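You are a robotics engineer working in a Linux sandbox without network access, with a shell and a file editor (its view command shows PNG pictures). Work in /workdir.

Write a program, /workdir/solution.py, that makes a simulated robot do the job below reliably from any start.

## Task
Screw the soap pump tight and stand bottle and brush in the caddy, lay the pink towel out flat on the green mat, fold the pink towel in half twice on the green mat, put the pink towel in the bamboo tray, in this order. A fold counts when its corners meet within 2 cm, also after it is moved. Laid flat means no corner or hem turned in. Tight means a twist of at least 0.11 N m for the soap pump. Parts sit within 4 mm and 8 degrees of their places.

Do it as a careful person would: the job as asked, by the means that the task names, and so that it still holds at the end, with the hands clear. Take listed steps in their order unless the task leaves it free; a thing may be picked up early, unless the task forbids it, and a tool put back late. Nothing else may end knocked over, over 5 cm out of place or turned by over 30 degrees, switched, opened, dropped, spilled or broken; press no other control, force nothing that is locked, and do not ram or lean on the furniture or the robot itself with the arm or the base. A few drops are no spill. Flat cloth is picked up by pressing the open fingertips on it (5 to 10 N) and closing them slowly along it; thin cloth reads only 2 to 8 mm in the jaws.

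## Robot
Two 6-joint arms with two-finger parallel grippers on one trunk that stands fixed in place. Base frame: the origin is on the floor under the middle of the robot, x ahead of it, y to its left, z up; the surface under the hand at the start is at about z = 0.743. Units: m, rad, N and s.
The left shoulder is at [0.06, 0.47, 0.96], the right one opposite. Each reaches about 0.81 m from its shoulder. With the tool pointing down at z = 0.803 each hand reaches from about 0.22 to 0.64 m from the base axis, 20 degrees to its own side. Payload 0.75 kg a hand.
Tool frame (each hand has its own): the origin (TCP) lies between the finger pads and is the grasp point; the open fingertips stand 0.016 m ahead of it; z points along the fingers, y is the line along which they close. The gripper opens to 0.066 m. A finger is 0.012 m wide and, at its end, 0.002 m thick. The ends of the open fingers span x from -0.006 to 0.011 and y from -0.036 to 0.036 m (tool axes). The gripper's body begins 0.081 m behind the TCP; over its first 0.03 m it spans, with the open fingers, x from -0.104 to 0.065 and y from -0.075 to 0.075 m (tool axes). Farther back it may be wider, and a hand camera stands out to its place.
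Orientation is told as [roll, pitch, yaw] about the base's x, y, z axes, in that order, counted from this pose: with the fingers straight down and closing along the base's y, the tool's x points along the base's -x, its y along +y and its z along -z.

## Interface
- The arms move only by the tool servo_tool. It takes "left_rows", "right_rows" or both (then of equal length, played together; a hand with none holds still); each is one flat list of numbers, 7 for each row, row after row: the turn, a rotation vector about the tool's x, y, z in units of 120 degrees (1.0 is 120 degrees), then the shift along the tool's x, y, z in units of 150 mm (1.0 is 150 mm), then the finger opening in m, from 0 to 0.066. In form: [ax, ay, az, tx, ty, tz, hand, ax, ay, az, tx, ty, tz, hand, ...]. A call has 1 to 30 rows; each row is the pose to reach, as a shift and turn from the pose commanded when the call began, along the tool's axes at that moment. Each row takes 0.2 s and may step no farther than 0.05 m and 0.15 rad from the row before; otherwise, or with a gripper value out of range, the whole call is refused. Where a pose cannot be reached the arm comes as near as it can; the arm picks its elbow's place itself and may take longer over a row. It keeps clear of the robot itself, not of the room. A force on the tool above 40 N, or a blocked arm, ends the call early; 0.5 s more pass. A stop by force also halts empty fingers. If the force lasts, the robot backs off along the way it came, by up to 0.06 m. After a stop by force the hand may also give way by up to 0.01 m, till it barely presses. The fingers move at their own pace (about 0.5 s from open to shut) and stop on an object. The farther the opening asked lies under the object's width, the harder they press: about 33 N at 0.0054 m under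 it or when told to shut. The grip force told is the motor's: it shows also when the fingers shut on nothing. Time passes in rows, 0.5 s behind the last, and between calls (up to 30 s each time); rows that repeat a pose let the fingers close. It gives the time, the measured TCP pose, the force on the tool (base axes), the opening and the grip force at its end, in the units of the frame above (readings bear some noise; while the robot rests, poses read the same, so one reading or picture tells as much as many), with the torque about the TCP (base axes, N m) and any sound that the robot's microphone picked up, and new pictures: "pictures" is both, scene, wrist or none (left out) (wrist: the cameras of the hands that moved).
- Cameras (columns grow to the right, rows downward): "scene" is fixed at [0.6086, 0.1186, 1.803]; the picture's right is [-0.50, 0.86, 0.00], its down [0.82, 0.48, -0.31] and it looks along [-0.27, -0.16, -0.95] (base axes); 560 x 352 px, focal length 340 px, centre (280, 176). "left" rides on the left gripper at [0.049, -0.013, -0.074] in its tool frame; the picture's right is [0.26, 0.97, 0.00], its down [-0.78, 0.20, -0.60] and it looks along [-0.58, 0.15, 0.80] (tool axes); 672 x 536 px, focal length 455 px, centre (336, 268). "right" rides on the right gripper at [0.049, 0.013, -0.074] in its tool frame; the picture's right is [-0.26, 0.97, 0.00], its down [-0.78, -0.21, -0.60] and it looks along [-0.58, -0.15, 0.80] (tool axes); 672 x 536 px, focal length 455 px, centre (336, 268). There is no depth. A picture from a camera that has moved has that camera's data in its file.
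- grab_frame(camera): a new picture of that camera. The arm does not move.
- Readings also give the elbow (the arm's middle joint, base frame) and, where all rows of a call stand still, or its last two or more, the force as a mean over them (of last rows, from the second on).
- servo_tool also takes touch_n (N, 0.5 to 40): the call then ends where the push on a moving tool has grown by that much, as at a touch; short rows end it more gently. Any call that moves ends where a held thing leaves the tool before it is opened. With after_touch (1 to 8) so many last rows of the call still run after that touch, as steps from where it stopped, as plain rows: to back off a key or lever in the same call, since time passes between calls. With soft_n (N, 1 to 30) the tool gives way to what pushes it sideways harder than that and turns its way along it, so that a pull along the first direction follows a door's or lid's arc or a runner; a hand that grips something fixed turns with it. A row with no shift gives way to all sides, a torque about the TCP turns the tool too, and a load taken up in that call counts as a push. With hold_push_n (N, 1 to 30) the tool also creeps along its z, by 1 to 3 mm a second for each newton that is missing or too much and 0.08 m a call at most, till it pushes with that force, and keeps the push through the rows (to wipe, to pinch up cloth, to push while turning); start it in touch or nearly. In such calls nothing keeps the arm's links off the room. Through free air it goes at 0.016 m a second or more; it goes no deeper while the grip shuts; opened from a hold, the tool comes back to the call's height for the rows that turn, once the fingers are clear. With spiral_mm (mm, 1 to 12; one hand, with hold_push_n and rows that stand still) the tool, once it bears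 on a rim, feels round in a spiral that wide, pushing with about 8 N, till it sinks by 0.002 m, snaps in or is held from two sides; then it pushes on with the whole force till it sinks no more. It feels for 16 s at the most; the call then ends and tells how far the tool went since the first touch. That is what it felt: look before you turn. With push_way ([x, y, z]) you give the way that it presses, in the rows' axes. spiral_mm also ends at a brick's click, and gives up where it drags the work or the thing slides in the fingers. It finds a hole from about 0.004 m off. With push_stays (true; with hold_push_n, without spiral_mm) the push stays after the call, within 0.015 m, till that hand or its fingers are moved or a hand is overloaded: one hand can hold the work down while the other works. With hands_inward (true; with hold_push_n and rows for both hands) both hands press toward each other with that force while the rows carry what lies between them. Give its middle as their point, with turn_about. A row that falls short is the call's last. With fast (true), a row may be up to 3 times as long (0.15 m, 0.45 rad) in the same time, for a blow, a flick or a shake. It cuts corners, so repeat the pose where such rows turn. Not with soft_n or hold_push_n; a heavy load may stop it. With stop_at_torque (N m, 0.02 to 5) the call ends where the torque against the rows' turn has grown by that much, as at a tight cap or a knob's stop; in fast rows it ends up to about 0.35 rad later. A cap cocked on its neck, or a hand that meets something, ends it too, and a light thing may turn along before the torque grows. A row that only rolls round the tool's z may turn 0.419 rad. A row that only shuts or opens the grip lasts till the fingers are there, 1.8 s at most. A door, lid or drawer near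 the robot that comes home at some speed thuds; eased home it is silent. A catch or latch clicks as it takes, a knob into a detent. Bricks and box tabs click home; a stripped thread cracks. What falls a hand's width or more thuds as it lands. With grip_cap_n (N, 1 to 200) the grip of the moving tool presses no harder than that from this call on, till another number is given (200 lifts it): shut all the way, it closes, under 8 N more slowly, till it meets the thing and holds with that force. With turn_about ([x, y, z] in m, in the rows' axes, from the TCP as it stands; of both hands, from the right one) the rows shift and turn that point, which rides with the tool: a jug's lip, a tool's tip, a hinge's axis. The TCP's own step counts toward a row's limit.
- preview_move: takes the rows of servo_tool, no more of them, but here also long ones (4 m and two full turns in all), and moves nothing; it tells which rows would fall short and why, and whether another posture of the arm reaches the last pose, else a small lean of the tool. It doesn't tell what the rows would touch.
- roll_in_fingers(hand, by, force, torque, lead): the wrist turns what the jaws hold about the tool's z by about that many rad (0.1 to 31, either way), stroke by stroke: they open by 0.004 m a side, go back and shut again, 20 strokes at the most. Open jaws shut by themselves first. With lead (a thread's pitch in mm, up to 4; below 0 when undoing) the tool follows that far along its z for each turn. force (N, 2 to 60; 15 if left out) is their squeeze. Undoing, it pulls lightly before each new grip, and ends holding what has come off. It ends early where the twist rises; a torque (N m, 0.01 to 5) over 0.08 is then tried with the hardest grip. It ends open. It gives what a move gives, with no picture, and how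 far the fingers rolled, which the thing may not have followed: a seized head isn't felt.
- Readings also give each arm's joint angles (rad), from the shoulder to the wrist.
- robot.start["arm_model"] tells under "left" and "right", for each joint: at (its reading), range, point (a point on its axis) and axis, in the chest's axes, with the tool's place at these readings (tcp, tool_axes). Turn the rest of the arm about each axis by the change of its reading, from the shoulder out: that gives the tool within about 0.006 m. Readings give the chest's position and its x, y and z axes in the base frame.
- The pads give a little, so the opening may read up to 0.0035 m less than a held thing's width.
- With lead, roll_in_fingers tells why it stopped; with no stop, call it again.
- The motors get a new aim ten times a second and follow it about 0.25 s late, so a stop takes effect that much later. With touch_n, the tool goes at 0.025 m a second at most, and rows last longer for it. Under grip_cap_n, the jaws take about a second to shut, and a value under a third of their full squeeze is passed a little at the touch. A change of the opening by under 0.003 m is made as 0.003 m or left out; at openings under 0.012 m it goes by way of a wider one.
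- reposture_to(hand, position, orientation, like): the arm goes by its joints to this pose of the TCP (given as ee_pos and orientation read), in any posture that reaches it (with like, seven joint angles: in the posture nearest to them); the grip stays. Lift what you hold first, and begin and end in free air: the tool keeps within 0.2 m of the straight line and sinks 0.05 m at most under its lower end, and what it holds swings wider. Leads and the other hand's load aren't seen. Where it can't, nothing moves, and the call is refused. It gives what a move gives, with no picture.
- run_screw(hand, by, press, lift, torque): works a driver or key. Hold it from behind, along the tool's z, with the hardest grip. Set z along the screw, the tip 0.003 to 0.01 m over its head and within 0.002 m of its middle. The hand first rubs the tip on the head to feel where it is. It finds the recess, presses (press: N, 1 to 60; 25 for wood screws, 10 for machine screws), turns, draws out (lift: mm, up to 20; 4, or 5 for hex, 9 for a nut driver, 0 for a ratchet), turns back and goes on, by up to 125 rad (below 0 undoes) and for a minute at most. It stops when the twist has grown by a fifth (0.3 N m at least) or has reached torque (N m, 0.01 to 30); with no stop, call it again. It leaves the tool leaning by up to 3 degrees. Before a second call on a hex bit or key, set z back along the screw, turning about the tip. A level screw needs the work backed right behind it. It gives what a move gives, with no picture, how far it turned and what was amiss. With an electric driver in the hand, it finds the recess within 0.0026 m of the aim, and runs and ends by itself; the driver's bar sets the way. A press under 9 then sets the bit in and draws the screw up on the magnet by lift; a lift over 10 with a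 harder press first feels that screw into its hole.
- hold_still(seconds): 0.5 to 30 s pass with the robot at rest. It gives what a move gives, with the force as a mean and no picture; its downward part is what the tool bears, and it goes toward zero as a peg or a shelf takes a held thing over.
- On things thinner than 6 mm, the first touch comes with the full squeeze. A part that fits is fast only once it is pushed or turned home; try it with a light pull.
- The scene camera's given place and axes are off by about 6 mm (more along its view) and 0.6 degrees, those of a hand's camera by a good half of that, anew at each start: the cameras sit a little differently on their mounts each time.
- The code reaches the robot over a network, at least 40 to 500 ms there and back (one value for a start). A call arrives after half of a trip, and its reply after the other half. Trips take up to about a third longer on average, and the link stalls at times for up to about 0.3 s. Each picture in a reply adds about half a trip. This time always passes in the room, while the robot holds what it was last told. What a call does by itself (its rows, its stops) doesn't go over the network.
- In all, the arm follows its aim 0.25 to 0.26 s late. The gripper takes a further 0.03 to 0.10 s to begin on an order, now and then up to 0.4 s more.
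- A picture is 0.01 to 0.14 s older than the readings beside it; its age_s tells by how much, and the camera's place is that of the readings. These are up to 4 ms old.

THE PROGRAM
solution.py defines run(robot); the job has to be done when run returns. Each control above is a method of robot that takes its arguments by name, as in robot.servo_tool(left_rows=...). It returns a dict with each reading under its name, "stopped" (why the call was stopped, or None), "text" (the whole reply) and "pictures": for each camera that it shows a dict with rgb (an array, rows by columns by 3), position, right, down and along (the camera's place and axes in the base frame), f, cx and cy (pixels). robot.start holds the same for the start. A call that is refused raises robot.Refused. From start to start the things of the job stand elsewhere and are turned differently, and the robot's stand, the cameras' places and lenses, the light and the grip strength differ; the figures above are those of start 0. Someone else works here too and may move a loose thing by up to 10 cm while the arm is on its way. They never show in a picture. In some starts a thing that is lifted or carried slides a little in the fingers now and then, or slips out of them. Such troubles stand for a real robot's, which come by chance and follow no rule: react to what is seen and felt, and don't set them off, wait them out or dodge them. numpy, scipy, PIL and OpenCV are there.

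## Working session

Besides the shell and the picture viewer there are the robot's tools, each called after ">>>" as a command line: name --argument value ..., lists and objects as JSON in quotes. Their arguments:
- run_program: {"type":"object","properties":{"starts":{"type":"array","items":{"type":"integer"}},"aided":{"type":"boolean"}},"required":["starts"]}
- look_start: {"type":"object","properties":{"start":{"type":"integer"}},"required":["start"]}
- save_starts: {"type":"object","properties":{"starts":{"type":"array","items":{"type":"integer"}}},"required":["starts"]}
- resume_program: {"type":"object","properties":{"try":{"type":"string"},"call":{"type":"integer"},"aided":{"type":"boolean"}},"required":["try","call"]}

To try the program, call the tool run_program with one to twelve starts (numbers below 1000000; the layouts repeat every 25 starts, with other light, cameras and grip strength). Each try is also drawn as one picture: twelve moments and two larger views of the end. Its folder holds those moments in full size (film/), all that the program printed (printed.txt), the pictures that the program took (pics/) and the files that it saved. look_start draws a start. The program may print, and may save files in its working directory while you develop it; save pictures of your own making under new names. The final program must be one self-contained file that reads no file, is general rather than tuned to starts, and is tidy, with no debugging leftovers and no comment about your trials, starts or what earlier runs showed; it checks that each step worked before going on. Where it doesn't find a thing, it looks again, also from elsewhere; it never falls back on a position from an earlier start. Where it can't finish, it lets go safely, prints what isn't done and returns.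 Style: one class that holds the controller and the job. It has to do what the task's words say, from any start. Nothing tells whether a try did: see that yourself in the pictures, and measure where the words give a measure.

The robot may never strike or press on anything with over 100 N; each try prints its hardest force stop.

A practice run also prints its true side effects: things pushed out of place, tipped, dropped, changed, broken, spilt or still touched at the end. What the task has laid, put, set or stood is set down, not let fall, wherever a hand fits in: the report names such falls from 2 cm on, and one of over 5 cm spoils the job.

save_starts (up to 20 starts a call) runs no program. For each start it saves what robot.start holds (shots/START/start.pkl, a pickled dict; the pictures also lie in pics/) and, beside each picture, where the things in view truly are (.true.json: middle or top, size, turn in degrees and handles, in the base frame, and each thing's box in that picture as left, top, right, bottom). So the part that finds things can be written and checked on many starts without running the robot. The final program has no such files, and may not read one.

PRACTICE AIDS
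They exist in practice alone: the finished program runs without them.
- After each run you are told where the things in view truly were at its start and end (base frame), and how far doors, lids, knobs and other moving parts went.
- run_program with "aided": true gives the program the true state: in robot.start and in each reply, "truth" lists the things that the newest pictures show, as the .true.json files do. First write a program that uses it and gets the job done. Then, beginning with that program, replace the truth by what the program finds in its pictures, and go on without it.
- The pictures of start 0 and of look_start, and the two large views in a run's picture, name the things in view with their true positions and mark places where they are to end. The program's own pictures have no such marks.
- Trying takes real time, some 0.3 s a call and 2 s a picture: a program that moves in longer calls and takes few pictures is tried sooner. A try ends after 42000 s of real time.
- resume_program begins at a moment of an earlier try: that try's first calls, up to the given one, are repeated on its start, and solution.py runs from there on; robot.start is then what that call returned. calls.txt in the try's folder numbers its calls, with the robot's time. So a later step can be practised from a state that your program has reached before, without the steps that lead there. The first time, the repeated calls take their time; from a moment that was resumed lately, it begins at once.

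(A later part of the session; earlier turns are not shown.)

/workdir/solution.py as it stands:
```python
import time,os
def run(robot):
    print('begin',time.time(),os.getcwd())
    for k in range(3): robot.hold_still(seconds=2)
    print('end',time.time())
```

View /workdir/dev/m1.png

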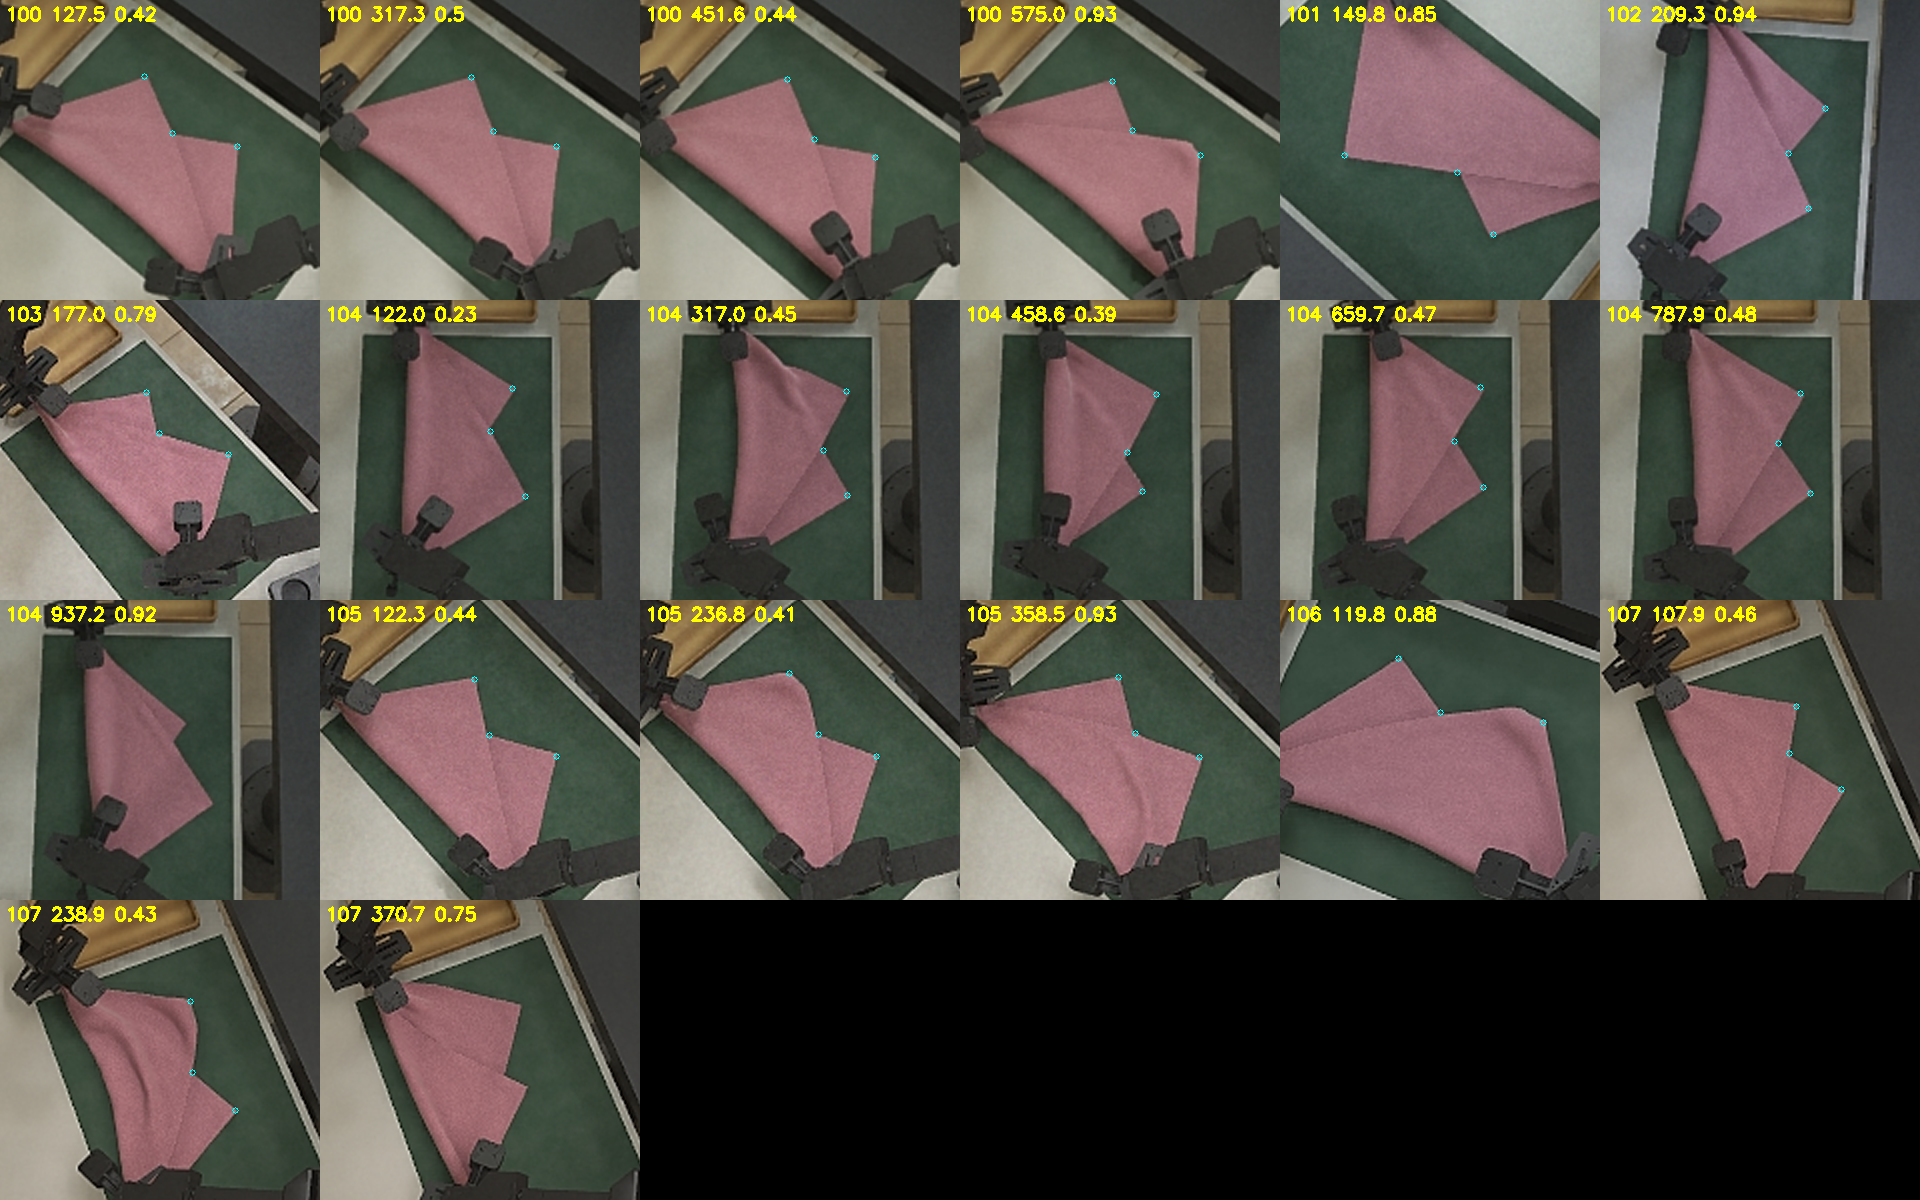

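```bash
cd /workdir/dev; ls -la . src exp; wc -l src/*; cat build.sh
```

```text
.:
total 4112
drwxr-xr-x 7 agent agent    4096 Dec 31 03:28 .
drwxr-xr-x 8 agent agent    4096 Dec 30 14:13 ..
drwxr-xr-x 2 agent agent    4096 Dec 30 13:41 __pycache__
-rw-r--r-- 1 agent agent    1443 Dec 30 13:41 base.py
-rwxr-xr-x 1 agent agent     387 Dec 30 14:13 build.sh
drwxr-xr-x 2 agent agent    4096 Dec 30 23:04 cal
-rw-r--r-- 1 agent agent    8465 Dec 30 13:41 cal_poses.pkl
-rw-r--r-- 1 agent agent    3101 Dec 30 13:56 calib.py
drwxr-xr-x 2 agent agent    4096 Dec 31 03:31 cs
-rw-r--r-- 1 agent agent    2577 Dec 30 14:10 design.py
-rw-r--r-- 1 agent agent    5663 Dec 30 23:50 devbase.py
-rw-r--r-- 1 agent agent     273 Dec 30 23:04 ed.py
drwxr-xr-x 2 agent agent    4096 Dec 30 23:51 exp
-rw-r--r-- 1 agent agent    3771 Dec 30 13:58 fing.py
-rw-r--r-- 1 agent agent    1038 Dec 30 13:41 gen_cal.py
-rw-r--r-- 1 agent agent    1655 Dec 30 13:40 kin.py
-rw-r--r-- 1 agent agent   90454 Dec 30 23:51 lib.py
-rw-r--r-- 1 agent agent 2626692 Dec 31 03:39 m1.png
-rw-r--r-- 1 agent agent 1358504 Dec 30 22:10 m2.png
-rw-r--r-- 1 agent agent    1666 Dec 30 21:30 mock.py
-rw-r--r-- 1 agent agent     845 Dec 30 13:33 mont.py
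-rw-r--r-- 1 agent agent   11472 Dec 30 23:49 old_towel.py
-rw-r--r-- 1 agent agent     721 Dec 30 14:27 pk.py
drwxr-xr-x 2 agent agent    4096 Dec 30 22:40 src
-rw-r--r-- 1 agent agent     532 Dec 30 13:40 t1.py
-rw-r--r-- 1 agent agent     428 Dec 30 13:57 t2.py
-rw-r--r-- 1 agent agent    1707 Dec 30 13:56 t3.py
-rw-r--r-- 1 agent agent     464 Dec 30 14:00 t4.py
-rw-r--r-- 1 agent agent    1589 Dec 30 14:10 t5.py

exp:
total 44
drwxr-xr-x 2 agent agent 4096 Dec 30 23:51 .
drwxr-xr-x 7 agent agent 4096 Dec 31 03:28 ..
-rw-r--r-- 1 agent agent  538 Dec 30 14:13 cal.py
-rw-r--r-- 1 agent agent 1481 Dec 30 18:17 pin.py
-rw-r--r-- 1 agent agent  777 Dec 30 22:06 pm1.py
-rw-r--r-- 1 agent agent 3537 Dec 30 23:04 pm2.py
-rw-r--r-- 1 agent agent  247 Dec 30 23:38 pm3.py
-rw-r--r-- 1 agent agent 1800 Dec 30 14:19 tw1.py
-rw-r--r-- 1 agent agent  440 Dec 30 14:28 tw2.py
-rw-r--r-- 1 agent agent 2682 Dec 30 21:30 tw3.py
-rw-r--r-- 1 agent agent 2202 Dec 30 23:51 tw4.py

src:
total 108
drwxr-xr-x 2 agent agent  4096 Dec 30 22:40 .
drwxr-xr-x 7 agent agent  4096 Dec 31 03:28 ..
-rw-r--r-- 1 agent agent 12994 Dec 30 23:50 a_head.py
-rw-r--r-- 1 agent agent 11398 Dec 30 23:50 b_things.py
-rw-r--r-- 1 agent agent  4761 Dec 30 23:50 c_cloth.py
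-rw-r--r-- 1 agent agent 17342 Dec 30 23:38 j_motion.py
-rw-r--r-- 1 agent agent 23744 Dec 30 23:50 m_things.py
-rw-r--r-- 1 agent agent 20215 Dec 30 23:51 p_towel.py
  300 src/a_head.py
  212 src/b_things.py
   99 src/c_cloth.py
  330 src/j_motion.py
  438 src/m_things.py
  344 src/p_towel.py
 1723 total
#!/bin/bash
# build.sh [experiment]  -> solution.py
cd /workdir/dev
for f in /workdir/runs/*/cal_*.pkl; do [ -f "$f" ] && cp -n "$f" cal/$(basename $f | sed 's/^cal_//'); done
cat src/[a-y]_*.py > lib.py
if [ -n "$1" ]; then cat lib.py devbase.py exp/$1.py > ../solution.py; else cat lib.py src/z_run.py > ../solution.py; fi
python3 -m py_compile ../solution.py && echo built $1 $(date)
```

```bash
cd /workdir/dev; cat src/a_head.py src/c_cloth.py; cat devbase.py
```

```text
"""Screws the pump on the soap bottle, fills the caddy, then spreads, folds and stows the towel."""
from types import SimpleNamespace

import cv2
import numpy as np
from scipy.ndimage import binary_fill_holes, gaussian_filter1d, map_coordinates
from scipy.optimize import least_squares
from scipy.spatial.transform import Rotation

HANDS = ("left", "right")
SIDE = {"left": 1.0, "right": -1.0}
UP = np.array([0.0, 0.0, 1.0])
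DOWNWARD = np.diag([-1.0, 1.0, -1.0])
OPEN = 0.066
TIP = 0.0165                # fingertips ahead of the TCP
PAD_X = 0.0025              # middle of the pads along the tool's x
TABLE_Z, MAT_Z = 0.740, 0.743
MAT_HALF = np.array([0.185, 0.26])
TOWEL = np.array([0.297, 0.435])
LAYER = 0.006               # thickness of the towel
FINGERTIP = np.array([0.0035, 0.0, TIP])
PRESS = 0.005               # aiming this far under a surface presses it with about 7 N
SAFE_Z = 0.94               # above everything on the table
PLATFORM_X, PLATFORM_Z = 0.175, 0.84
CELL = 0.002                # of the map of the table
GRID = np.stack(np.meshgrid(np.arange(0.17, 0.87, CELL), np.arange(-0.64, 0.46, CELL), 0.0, indexing="ij"), -1)[:, :, 0]

# Straight edges of a finger as the hand's camera sees them (tool axes, y counted from the pad).
FINGER_EDGES = np.array([[[-1.25, 0.0, 16.5], [-21.7, 5.67, -40.0]],
                         [[-1.25, 0.0, 16.5], [2.8, 0.0, 16.7]],
                         [[8.42, 2.24, 16.9], [16.0, 17.8, -20.0]]]) / 1000
# Joint angles from which a hand's camera sees several edges of the mat.
SURVEY_POSTURES = np.array([[1.0, -0.3, 2.3, 0.0, 0.5, 2.0], [0.3, 0.6, 0.8, 0.9, 1.6, 1.5],
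                            [1.1, -0.3, 2.3, -0.8, 1.0, 0.0], [0.0, 0.5, 1.4, 0.6, 1.9, -1.1],
                            [0.1, -0.7, 2.5, 0.5, 0.7, -2.6]])
PARK_POSTURE = np.array([-0.5, -0.45, 1.95, 0.0, 1.55, 0.0])
# Spots on the mat that suit the arms' reach: for the bottle, and for the pump lying and standing.
BOTTLE_SPOT, LYING_SPOT, STANDING_SPOT = np.array([[0.31, 0.03, MAT_Z], [0.33, 0.195, MAT_Z], [0.45, 0.11, MAT_Z]])


class Failure(Exception):
    """A step of the job could not be done."""


# ---------------------------------------------------------------- geometry

def turn(vector):
    return cv2.Rodrigues(np.asarray(vector, float))[0]


def turn_of(matrix):
    return Rotation.from_matrix(matrix).as_rotvec()


def turn_between(first, second):
    axis = np.cross(first, second)
    return unit(axis) * np.arctan2(norm(axis), first @ second)


def resampled(rows, count):
    """So many rows in even steps along these, without the first."""
    times = np.linspace(0, len(rows) - 1, count + 1)[1:]
    return np.array([np.interp(times, np.arange(len(rows)), column) for column in rows.T]).T


def about_z(angle):
    c, s = np.cos(angle), np.sin(angle)
    return np.array([[c, -s, 0], [s, c, 0], [0, 0, 1]])


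def about_y(angle):
    c, s = np.cos(angle), np.sin(angle)
    return np.array([[c, 0, s], [0, 1, 0], [-s, 0, c]])


def norm(vector):
    return np.linalg.norm(vector, axis=-1)


def unit(vector):
    return vector / (norm(vector)[..., None] + 1e-12)


def wrap(angle, period=2 * np.pi):
    return (angle + period / 2) % period - period / 2


def heading(vector):
    return np.arctan2(vector[1], vector[0])


def level(angle):
    return np.array([np.cos(angle), np.sin(angle), 0.0])


def at_height(point, z):
    return np.array([point[0], point[1], z])


def tool_axes(yaw, lean=0.0, toward=None):
    """Fingers down and turned by yaw, then swung by lean toward a heading (default: the yaw)."""
    toward = yaw if toward is None else toward
    return turn(lean * level(toward - np.pi / 2)) @ about_z(yaw) @ DOWNWARD


def arm_links(model, chest):
    """Link lengths and joint senses of an arm, from the robot's own description."""
    points, axes, angles = np.array(model["point"]), np.array(model["axis"]), np.array(model["at"])
    upper, fore, hand = points[3] - points[1], points[5] - points[3], model["tcp"] - points[5]
    sense = np.sign([axes[0, 2], 1, 1, axes[4] @ fore, 1, axes[6] @ hand])
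    bend = np.arctan2(upper @ level(angles[0] * sense[0]), upper[2]) - angles[1]
    return SimpleNamespace(shoulder=points[1] + chest, upper=norm(upper), bend=bend, fore=norm(fore),
                           hand=norm(hand), sense=sense, limits=np.delete(model["range"], 2, 0))


def arm_points(links, joints):
    """Elbow, wrist, TCP and tool axes at these joint angles."""
    a = joints * links.sense
    waist = about_z(a[0])
    elbow = links.shoulder + links.upper * (waist @ about_y(a[1] + links.bend))[:, 2]
    forearm = waist @ about_y(a[1] + a[2])
    wrist = elbow + links.fore * forearm[:, 2]
    axes = forearm @ about_z(a[3]) @ about_y(a[4]) @ about_z(a[5])
    return elbow, wrist, wrist + links.hand * axes[:, 2], axes


def forward(links, joints):
    return arm_points(links, joints)[2:]


def inverse(links, position, axes, near, margin=0.0):
    """The joint angles nearest to `near` that give this pose; None where there are none."""
    reach = position - links.hand * axes[:, 2] - links.shoulder
    radius, span = np.hypot(reach[0], reach[1]), norm(reach)
    cosine = (links.upper ** 2 + span ** 2 - links.fore ** 2) / (2 * links.upper * span)
    if abs(cosine) > 1:
        return None
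    upper = np.arctan2(radius, reach[2]) - np.arccos(cosine)
    fore = np.arctan2(radius - links.upper * np.sin(upper), reach[2] - links.upper * np.cos(upper))
    rest = (about_z(heading(reach)) @ about_y(fore)).T @ axes
    options = []
    for flip in (1, -1):
        roll = np.arctan2(flip * rest[1, 2], flip * rest[0, 2])
        pitch = flip * np.arccos(np.clip(rest[2, 2], -1, 1))
        spin = heading(((about_z(roll) @ about_y(pitch)).T @ rest)[:, 0])
        joints = links.sense * [heading(reach), upper - links.bend, fore - upper + links.bend, roll, pitch, spin]
        if np.all(joints > links.limits[:, 0] + margin) and np.all(joints < links.limits[:, 1] - margin):
            options.append(joints)
    return min(options, key=lambda joints: norm(joints - near), default=None)


def sag_and_friction(links, joints):
    """How far each soft joint hangs from its command, and half the width of its friction band."""
    elbow, wrist, tcp, _ = arm_points(links, joints)
    out = level(joints[0] * links.sense[0])
    r_elbow, r_wrist, r_tcp = ((point - links.shoulder) @ out for point in (elbow, wrist, tcp))
    on_shoulder = 7.6 * r_elbow + 7.6 * r_wrist + 3.9 * r_tcp
    on_elbow = 7.6 * (r_wrist - r_elbow) + 3.9 * (r_tcp - r_elbow)
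    sag = np.array([0, 3.4 * on_shoulder, 1.5 * on_elbow, 0, 0, 0])
    band = np.array([3, 3 + 2.2 * abs(on_shoulder), 5 + 2 * abs(on_elbow), 4, 6, 4])
    return sag / 1000, band / 1000


# ---------------------------------------------------------------- pictures

def project(view, points):
    local = (points - view.position) @ view.axes
    return local[..., :2] / np.maximum(local[..., 2:], 1e-3) * view.f + view.centre


def rays(view, pixels):
    flat = (np.asarray(pixels, float) - view.centre) / view.f
    return np.concatenate([flat, np.ones(flat.shape[:-1] + (1,))], -1) @ view.axes.T


def on_plane(view, pixels, z):
    ray = rays(view, pixels)
    return view.position + ray * ((z - view.position[2]) / np.minimum(ray[..., 2:], -1e-3))


def shifted(view, change):
    """The view with its camera moved and turned by a small change (base axes)."""
    return SimpleNamespace(**{**vars(view), "position": view.position + change[:3],
                              "axes": turn(change[3:6]) @ view.axes})


def sample(image, pixels):
    where = [pixels[..., 1], pixels[..., 0]]
    if image.ndim == 2:
        return map_coordinates(image, where, order=1, mode="nearest")
    return np.stack([map_coordinates(plane, where, order=1, mode="nearest") for plane in np.moveaxis(image, 2, 0)], -1)


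def within(image, pixels, border=2):
    return np.all((pixels >= border) & (pixels <= np.array(image.shape[1::-1]) - 1 - border), axis=-1)


def colours(rgb, white=1.0, blur=0.8):
    """Brightness, redness and blueness (both as logarithms against green) of a picture."""
    image = (cv2.GaussianBlur(rgb.astype(np.float32), (0, 0), blur) + 2) / np.float32(white)
    return image[..., 1], np.log(image[..., 0] / image[..., 1]), np.log(image[..., 2] / image[..., 1])


def opened(mask, size):
    return cv2.morphologyEx(mask.astype(np.uint8), cv2.MORPH_OPEN, np.ones((size, size), np.uint8))


def blobs(mask, least):
    """The connected parts of a mask with at least so many pixels, the largest first."""
    count, labels, stats, _ = cv2.connectedComponentsWithStats(mask.astype(np.uint8))
    order = sorted(range(1, count), key=lambda k: -stats[k, cv2.CC_STAT_AREA])
    return [labels == k for k in order if stats[k, cv2.CC_STAT_AREA] >= least]


def outline(mask):
    contours = cv2.findContours(mask.astype(np.uint8), cv2.RETR_EXTERNAL, cv2.CHAIN_APPROX_NONE)[0]
    return max(contours, key=len)[:, 0].astype(float)


def peak_places(profiles):
    """For each row, where its highest value lies, to a fraction of a sample."""
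    best = np.clip(np.argmax(profiles, 1), 1, profiles.shape[1] - 2)
    before, top, after = (profiles[np.arange(len(best)), best + k] for k in (-1, 0, 1))
    return best + np.clip(0.5 * (before - after) / np.minimum(before - 2 * top + after, -1e-9), -1, 1)


def green_mask(rgb):
    bright, red, blue = colours(rgb, blur=1.0)
    return opened((red + blue < -0.28) & (red < -0.08) & (red > -0.55) & (blue < -0.04) & (bright > 28), 5)


def mat_border(rgb, reach):
    """Pixels on the border between the green mat and the table, and the table's colour there."""
    image = cv2.GaussianBlur(rgb.astype(np.float32), (0, 0), 1.0) + 2
    steps = np.linspace(-reach, reach, 21)
    pixels, table = [np.zeros((0, 2))], [np.zeros((0, 3))]
    for part in blobs(green_mask(rgb), 1500):
        border = gaussian_filter1d(outline(part), 3, axis=0, mode="wrap")
        normal = unit(np.roll(border, -3, 0) - np.roll(border, 3, 0))[::5, ::-1] * [-1, 1]
        lines = border[::5, None] + normal[:, None] * steps[:, None]
        seen = sample(image, lines)
        inner, outer = seen[:, :3, 0].mean(1), seen[:, -4:].mean(1)
        good = within(rgb, lines).all(1) & (outer[:, 0] > 1.6 * inner) & (outer.max(1) < 1.3 * outer.min(1))
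        place = (peak_places(np.gradient(seen[..., 0], axis=1)) - 10) * reach / 10
        pixels.append((border[::5] + normal * place[:, None])[good])
        table.append(outer[good])
    return np.vstack(pixels), np.vstack(table)


def mat_corners(mat):
    flat = np.array([[-1, -1], [1, -1], [1, 1], [-1, 1]]) * MAT_HALF @ about_z(mat[2])[:2, :2].T + mat[:2]
    return np.c_[flat, np.full(4, MAT_Z)]


def border_misfit(view, pixels, mat):
    """Distance in pixels from each border pixel to the nearest edge of the mat."""
    corners = mat_corners(mat) - view.position
    planes = np.cross(corners, np.roll(corners, -1, 0))
    misfit = rays(view, pixels) @ (planes / norm((planes @ view.axes)[:, :2])[:, None]).T * view.f
    return misfit[np.arange(len(misfit)), np.argmin(np.abs(misfit), 1)]


def finger_edges(opening):
    edges = FINGER_EDGES + [0, opening / 2, 0]
    return np.vstack([edges, edges * [1, -1, 1]])


def fit_mount(camera, image):
    """Corrects a hand camera's place in the tool frame from the open fingers' outline in a picture."""
    edges, change = finger_edges(OPEN), np.zeros(6)
    which = np.repeat(np.arange(6), [40, 8, 40] * 2)
    along = np.concatenate([np.linspace(0.1, 1, 40), np.linspace(0.3, 1.6, 8), np.linspace(0.1, 1, 40)] * 2)
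    points = edges[which, 0] + (edges[which, 1] - edges[which, 0]) * along[:, None]
    inside = np.array([[0.004, sign * (OPEN / 2 + 0.003), -0.005] for sign in np.repeat([1, -1], 3)])

    def lines(view):
        ends = project(view, edges)
        normal = unit(ends[:, 1] - ends[:, 0])[:, ::-1] * [-1, 1]
        return ends[:, 0], normal * np.sign(np.sum((ends[:, 0] - project(view, inside)) * normal, 1))[:, None]

    for reach in (50, 20, 6, 3):
        view = shifted(camera, change)
        steps = np.arange(-reach, reach + 0.1, 0.5)
        start, normal = project(view, points), lines(view)[1][which]
        across = start[:, None] + normal[:, None] * steps[:, None]
        seen = sample(image, across)
        rise = np.gradient(np.log(seen + 10) if reach > 6 else seen, axis=1)
        good = within(image, start, 8) & (seen[:, -1] > 1.3 * seen.min(1))
        found = start + normal * (peak_places(rise) * 0.5 - reach)[:, None]

        def misfit(x):
            origin, outward = lines(shifted(camera, x))
            distance = np.sum((found - origin[which]) * outward[which], 1)
            return np.r_[distance[good], x / ([0.006] * 3 + [0.008] * 3)]

        change = least_squares(misfit, change, loss="soft_l1" if reach > 6 else "cauchy",
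                               f_scale=max(reach / 20, 0.5), x_scale=0.002).x
    return shifted(camera, change)



# ---------------------------------------------------------------- the towel in pictures

def finger_mask(view):
    """The part of a hand camera's picture that its own fingers hide."""
    mask = np.zeros(view.rgb.shape[:2], np.uint8)
    if view.name != "scene":
        for edges in finger_edges(view.opening).reshape(2, 3, 2, 3):
            ends = project(view.mount, edges)
            far = ends[:, 0] + 2000 * unit(ends[:, 1] - ends[:, 0])
            cv2.fillConvexPoly(mask, cv2.convexHull(np.int32([ends[0, 0], ends[2, 0], far[0], far[2]])), 1)
    return cv2.dilate(mask, np.ones((13, 13), np.uint8)) > 0


def pink_mask(view):
    bright, red, blue = colours(view.rgb, view.white)
    pink = (red > 0.12) & (red + blue > 0.14) & (blue > -0.12) & (bright * np.expm1(red) > 0.05)
    return (opened(pink, 3) > 0) & ~finger_mask(view)


def cell_places(cells):
    return np.asarray(cells, float)[..., ::-1] * CELL + GRID[0, 0, :2]


def cloth_map(views, z):
    """Two maps of the table: where the towel is, and where it surely is not. Later views overrule earlier ones."""
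    cloth, bare = np.zeros((2,) + GRID.shape[:2], bool)
    for view in views:
        pixels = project(view, GRID + z * UP)
        pink = pink_mask(view)
        bright = colours(view.rgb, view.white)[0]
        clear = ((green_mask(view.rgb) > 0) | (bright > 0.5)) & ~finger_mask(view)
        known = cv2.morphologyEx((clear | pink).astype(np.uint8), cv2.MORPH_CLOSE, np.ones((7, 7), np.uint8))
        known = within(pink, pixels) & (sample(known.astype(np.float32), pixels) > 0.99)
        pink = sample(pink.astype(np.float32), pixels) > 0.5
        cloth, bare = np.where(known, pink, cloth), np.where(known, ~pink, bare)
    parts = blobs(cloth, 150)
    if not parts:
        raise Failure("the towel is not in view")
    return binary_fill_holes(parts[0]), bare


def cloth_tip(cloth, direction, near=None):
    """The point of the cloth that lies farthest in a direction, and the way from it into the cloth."""
    points = GRID[cloth]
    if near is not None:
        points = points[norm(points[:, :2] - near[:2]) < 0.06]
    if len(points) < 50:
        raise Failure("the towel's corner is not in view")
    for _ in range(2):
        tip = points[np.argsort(points @ direction)[-3:]].mean(0)
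        direction = unit(tip - points[norm(points - tip) < 0.035].mean(0))
        points = points[norm(points - tip) < 0.05]
    return tip, -direction

def sheet_of(cloth):
    """The smallest rectangle round the cloth: its pose and size, and the cloth's own corners in it."""
    points = GRID[cloth] + MAT_Z * UP
    axes = about_z(wrap(np.radians(cv2.minAreaRect(np.float32(points[:, :2]))[2]), np.pi / 2))
    local = points @ axes
    low, high = np.percentile(local, [0.5, 99.5], axis=0)
    corners = {(i, k): points[np.argsort(local @ [i, k, 0])[-3:]].mean(0) for i in (-1, 1) for k in (-1, 1)}
    return SimpleNamespace(middle=axes @ (low + high) / 2, axes=axes, size=(high - low)[:2] / 0.99 + CELL,
                           corners=corners, points=points, area=len(points) * CELL ** 2)


def corner_angle(sheet, corner):
    """The angle between the cloth's two edges at a corner."""
    distance = norm(sheet.points - sheet.corners[corner])
    return np.sum((distance > 0.04) & (distance < 0.08)) * CELL ** 2 / ((0.08 ** 2 - 0.04 ** 2) / 2)


def has_open_edge(sheet, side):
    """Whether a whole long edge with two free corners lies on the near (-1) or far (1) side."""
    length = norm(sheet.corners[side, 1] - sheet.corners[side, -1])
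    return abs(length - TOWEL[1] + 0.015) < 0.035 and all(1.25 < corner_angle(sheet, (side, k)) < 2.0 for k in (-1, 1))


def lies_flat(sheet):
    """Whether the cloth shows the towel's full size, with four sharp corners."""
    gaps = [norm(corner - sheet.middle - sheet.axes @ [i * TOWEL[0] / 2, k * TOWEL[1] / 2, 0])
            for (i, k), corner in sheet.corners.items()]
    return sheet.area > 0.96 * TOWEL.prod() and max(gaps) < 0.016


def midline(view, sheet, axis, spot, z):
    """How far the line halfway between two opposite edges lies from a spot, as a hand's camera sees them."""
    cloth, bare = cloth_map([view], z)
    edge = (GRID[cloth & (cv2.dilate(bare.view(np.uint8), np.ones((3, 3), np.uint8)) > 0)] - spot) @ sheet.axes
    centre, places = (sheet.middle - spot) @ sheet.axes, []
    for side in (-1, 1):
        near = edge[(np.abs(edge[:, axis] - centre[axis] - side * sheet.size[axis] / 2) < 0.015)
                    & (np.abs(edge[:, 1 - axis] - centre[1 - axis]) < sheet.size[1 - axis] / 2 - 0.02)]
        if len(near) < 10:
            return centre[axis]
        places.append(np.mean(near[np.argsort(np.abs(near[:, 1 - axis]))[:40], axis]))
    return np.mean(places)


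# ======================= development only =======================
import pickle, time, os, sys
np.set_printoptions(precision=4,suppress=True,linewidth=170)
def mm(v): return np.round(np.asarray(v)*1000,1)
OPTIONS={}
class Dev(Job):
    def __init__(self,robot):
        self.resumed=robot.start['time_s']>0.5
        self.t0=time.time(); self.lags=[]; self.views=[]; self.verbose=False
        if self.resumed:
            s0=pickle.load(open('/workdir/shots/0/start.pkl','rb')); real=robot.start
            robot.start={**s0,**real,'pictures':s0['pictures'],'arm_model':s0['arm_model']}
        super().__init__(robot)
        try: self.variant=int(os.getcwd().split('start')[-1])
        except Exception: self.variant=0
        self.key='%.4f_%.4f_%.1f'%(robot.start['left_ee_pos'][0],robot.start['right_ee_pos'][1],robot.start['pictures'].get('scene',{}).get('f',0))
        self.truths={t['name']:t for t in robot.start.get('truth',[])}
    def say(self,*a):
        with open('log.txt','a') as f: print('[%5.1f]'%self.reading['time_s'],*a,file=f)
        if a and str(a[0]).isupper() and a[0]!='TOWEL': print('[%5.1f r%4.0f]'%(self.reading['time_s'],time.time()-self.t0),*a,flush=True)
    def truth(self,name,cam='scene'):
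        if cam: self.look(cam)
        return self.truths.get(name)
    def look(self,name):
        v=super().look(name)
        for t in self.reading.get('truth',[]): self.truths[t['name']]=t
        d={k:w for k,w in vars(v).items() if k!='rgb'}; d['t']=self.reading['time_s']; d['truth']=self.reading.get('truth'); d['n']=len(self.views)
        d['pose']={h:self.pose(h) for h in HANDS}; d['white']=self.white.get(name); d['mat']=self.mat; d['width']={h:self.width(h) for h in HANDS}
        os.makedirs('v',exist_ok=True); cv2.imwrite('v/%03d_%s.png'%(d['n'],name),v.rgb[...,::-1]); self.views.append(d); v.n=d['n']
        pickle.dump(self.views,open('views.pkl','wb')); return v
    def follow(self,paths,openings=None,free=True,**o):
        before={h:self.read_joints(h) for h in paths}
        s=super().follow(paths,openings,free,**o)
        for h in paths:
            a=self.arm[h]
            if not s and not o and free: self.lags.append((h,before[h],self.read_joints(h),a.command.copy(),a.way.copy(),np.array(paths[h][-2] if len(paths[h])>1 else before[h])-paths[h][-1]))
            if self.verbose or s: self.say(h,len(paths[h]),'at',mm(self.pose(h)[0]),'err',mm(self.pose(h)[0]-forward(a.links,paths[h][-1])[0]),'F',self.reading[h+'_contact_force'],'w',mm(self.width(h)),(s or '')[:200])
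        return s
    def state(self,name):
        pickle.dump({k:v for k,v in vars(self).items() if k not in('variant','robot','reading','t0','views','lags','resumed')},open(name+'.pkl','wb')); self.say('state',name,'time',self.reading['time_s'])
    def restore(self,path): vars(self).update(pickle.load(open('/workdir/runs/'+path+'.pkl','rb')))
    def adopt(self,path,sync=HANDS):
        self.restore(path)
        for h in HANDS:
            a=self.arm[h]; q=self.read_joints(h); a.goal=self.joints(h); a.command=q-sag_and_friction(a.links,q)[0]; a.way=np.zeros(6); a.bias*=0
            a.opening=self.width(h) if self.width(h)>.02 else 0.
            if h in sync: self.resync(h)
    def quick(self):
        f='/workdir/dev/cal/'+self.key+'.pkl'
        if os.path.exists(f):
            c=pickle.load(open(f,'rb')); self.mat,self.scene_error,self.white=c[:3]
            for h in HANDS:
                self.resync(h); self.arm[h].offset,self.arm[h].camera=c[3][h]; self.arm[h].goal=self.arm[h].goal+self.arm[h].offset
            self.follow({h:self.line(h,at_height(self.goal(h)[0],1.05)) for h in HANDS}); self.park(*HANDS)
        else:
            self.calibrate()
            pickle.dump((self.mat,self.scene_error,self.white,{h:(self.arm[h].offset,self.arm[h].camera) for h in HANDS}),open('cal_'+self.key+'.pkl','wb'))
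        self.say('mat',self.mat)
    def tw(self):
        t=self.truth('pink towel')
        if t: self.say('TOWEL',np.int32(mm(t['own_corners'])).tolist(),t['lies_open'],t['top_z'],'tips',[np.int32(mm(self.pose(h)[0]+self.pose(h)[1]@FINGERTIP)).tolist() for h in HANDS],[float(mm(self.width(h))) for h in HANDS])
        return t
    def true_pose(self,shape):
        t=self.truths.get({'brush':'nail brush','caddy':'stone caddy','tray':'bamboo tray',DISPENSER.name:'soap bottle'}.get(shape.name,shape.name))
        return t
    def seen(self,shape,pose,quality=None,before=None):
        t=self.true_pose(shape)
        if pose is None: self.say('  see',shape.name,'NONE'); return
        c=placed(pose,np.array({'soap pump':[.0055,0,.0215],'caddy':[0,0,.017],'brush':[0,0,.033],'tray':[0,0,.011]}.get(shape.name,[0,0,.054])))
        self.say('  see',shape.name,mm(pose[0]).tolist(),'tilt %.0f'%np.degrees(np.arccos(np.clip(pose[1][2,2],-1,1))),'err',t and mm(c-t['centre']).tolist(),'' if quality is None else 'q %.2f'%quality,'' if before is None else 'moved %s'%mm(pose[0]-before[0]).tolist())
    def truth_line(self,*shapes):
        if not self.truths: return
        self.look('left'); self.say('  true',*[(s.name[-5:],np.int32(mm(t['centre'])).tolist(),t['yaw'],t['tilt']) for s in shapes for t in [self.true_pose(s)] if t],'F',self.reading['left_contact_force'],'T',self.reading['left_ft_torque'])
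    def option(self,name,*values):
        v=values[OPTIONS.get(name,lambda n:0)(self.variant)%len(values)]; self.say('option',name,v); return v
    def tail(self):
        return ' | '.join(l for l in self.reading['text'].split('\n') if not l.startswith(('left_','right_','chest','time_s','truth')))[:500]
    def done(self): pickle.dump(self.lags,open('lags.pkl','wb'))
```

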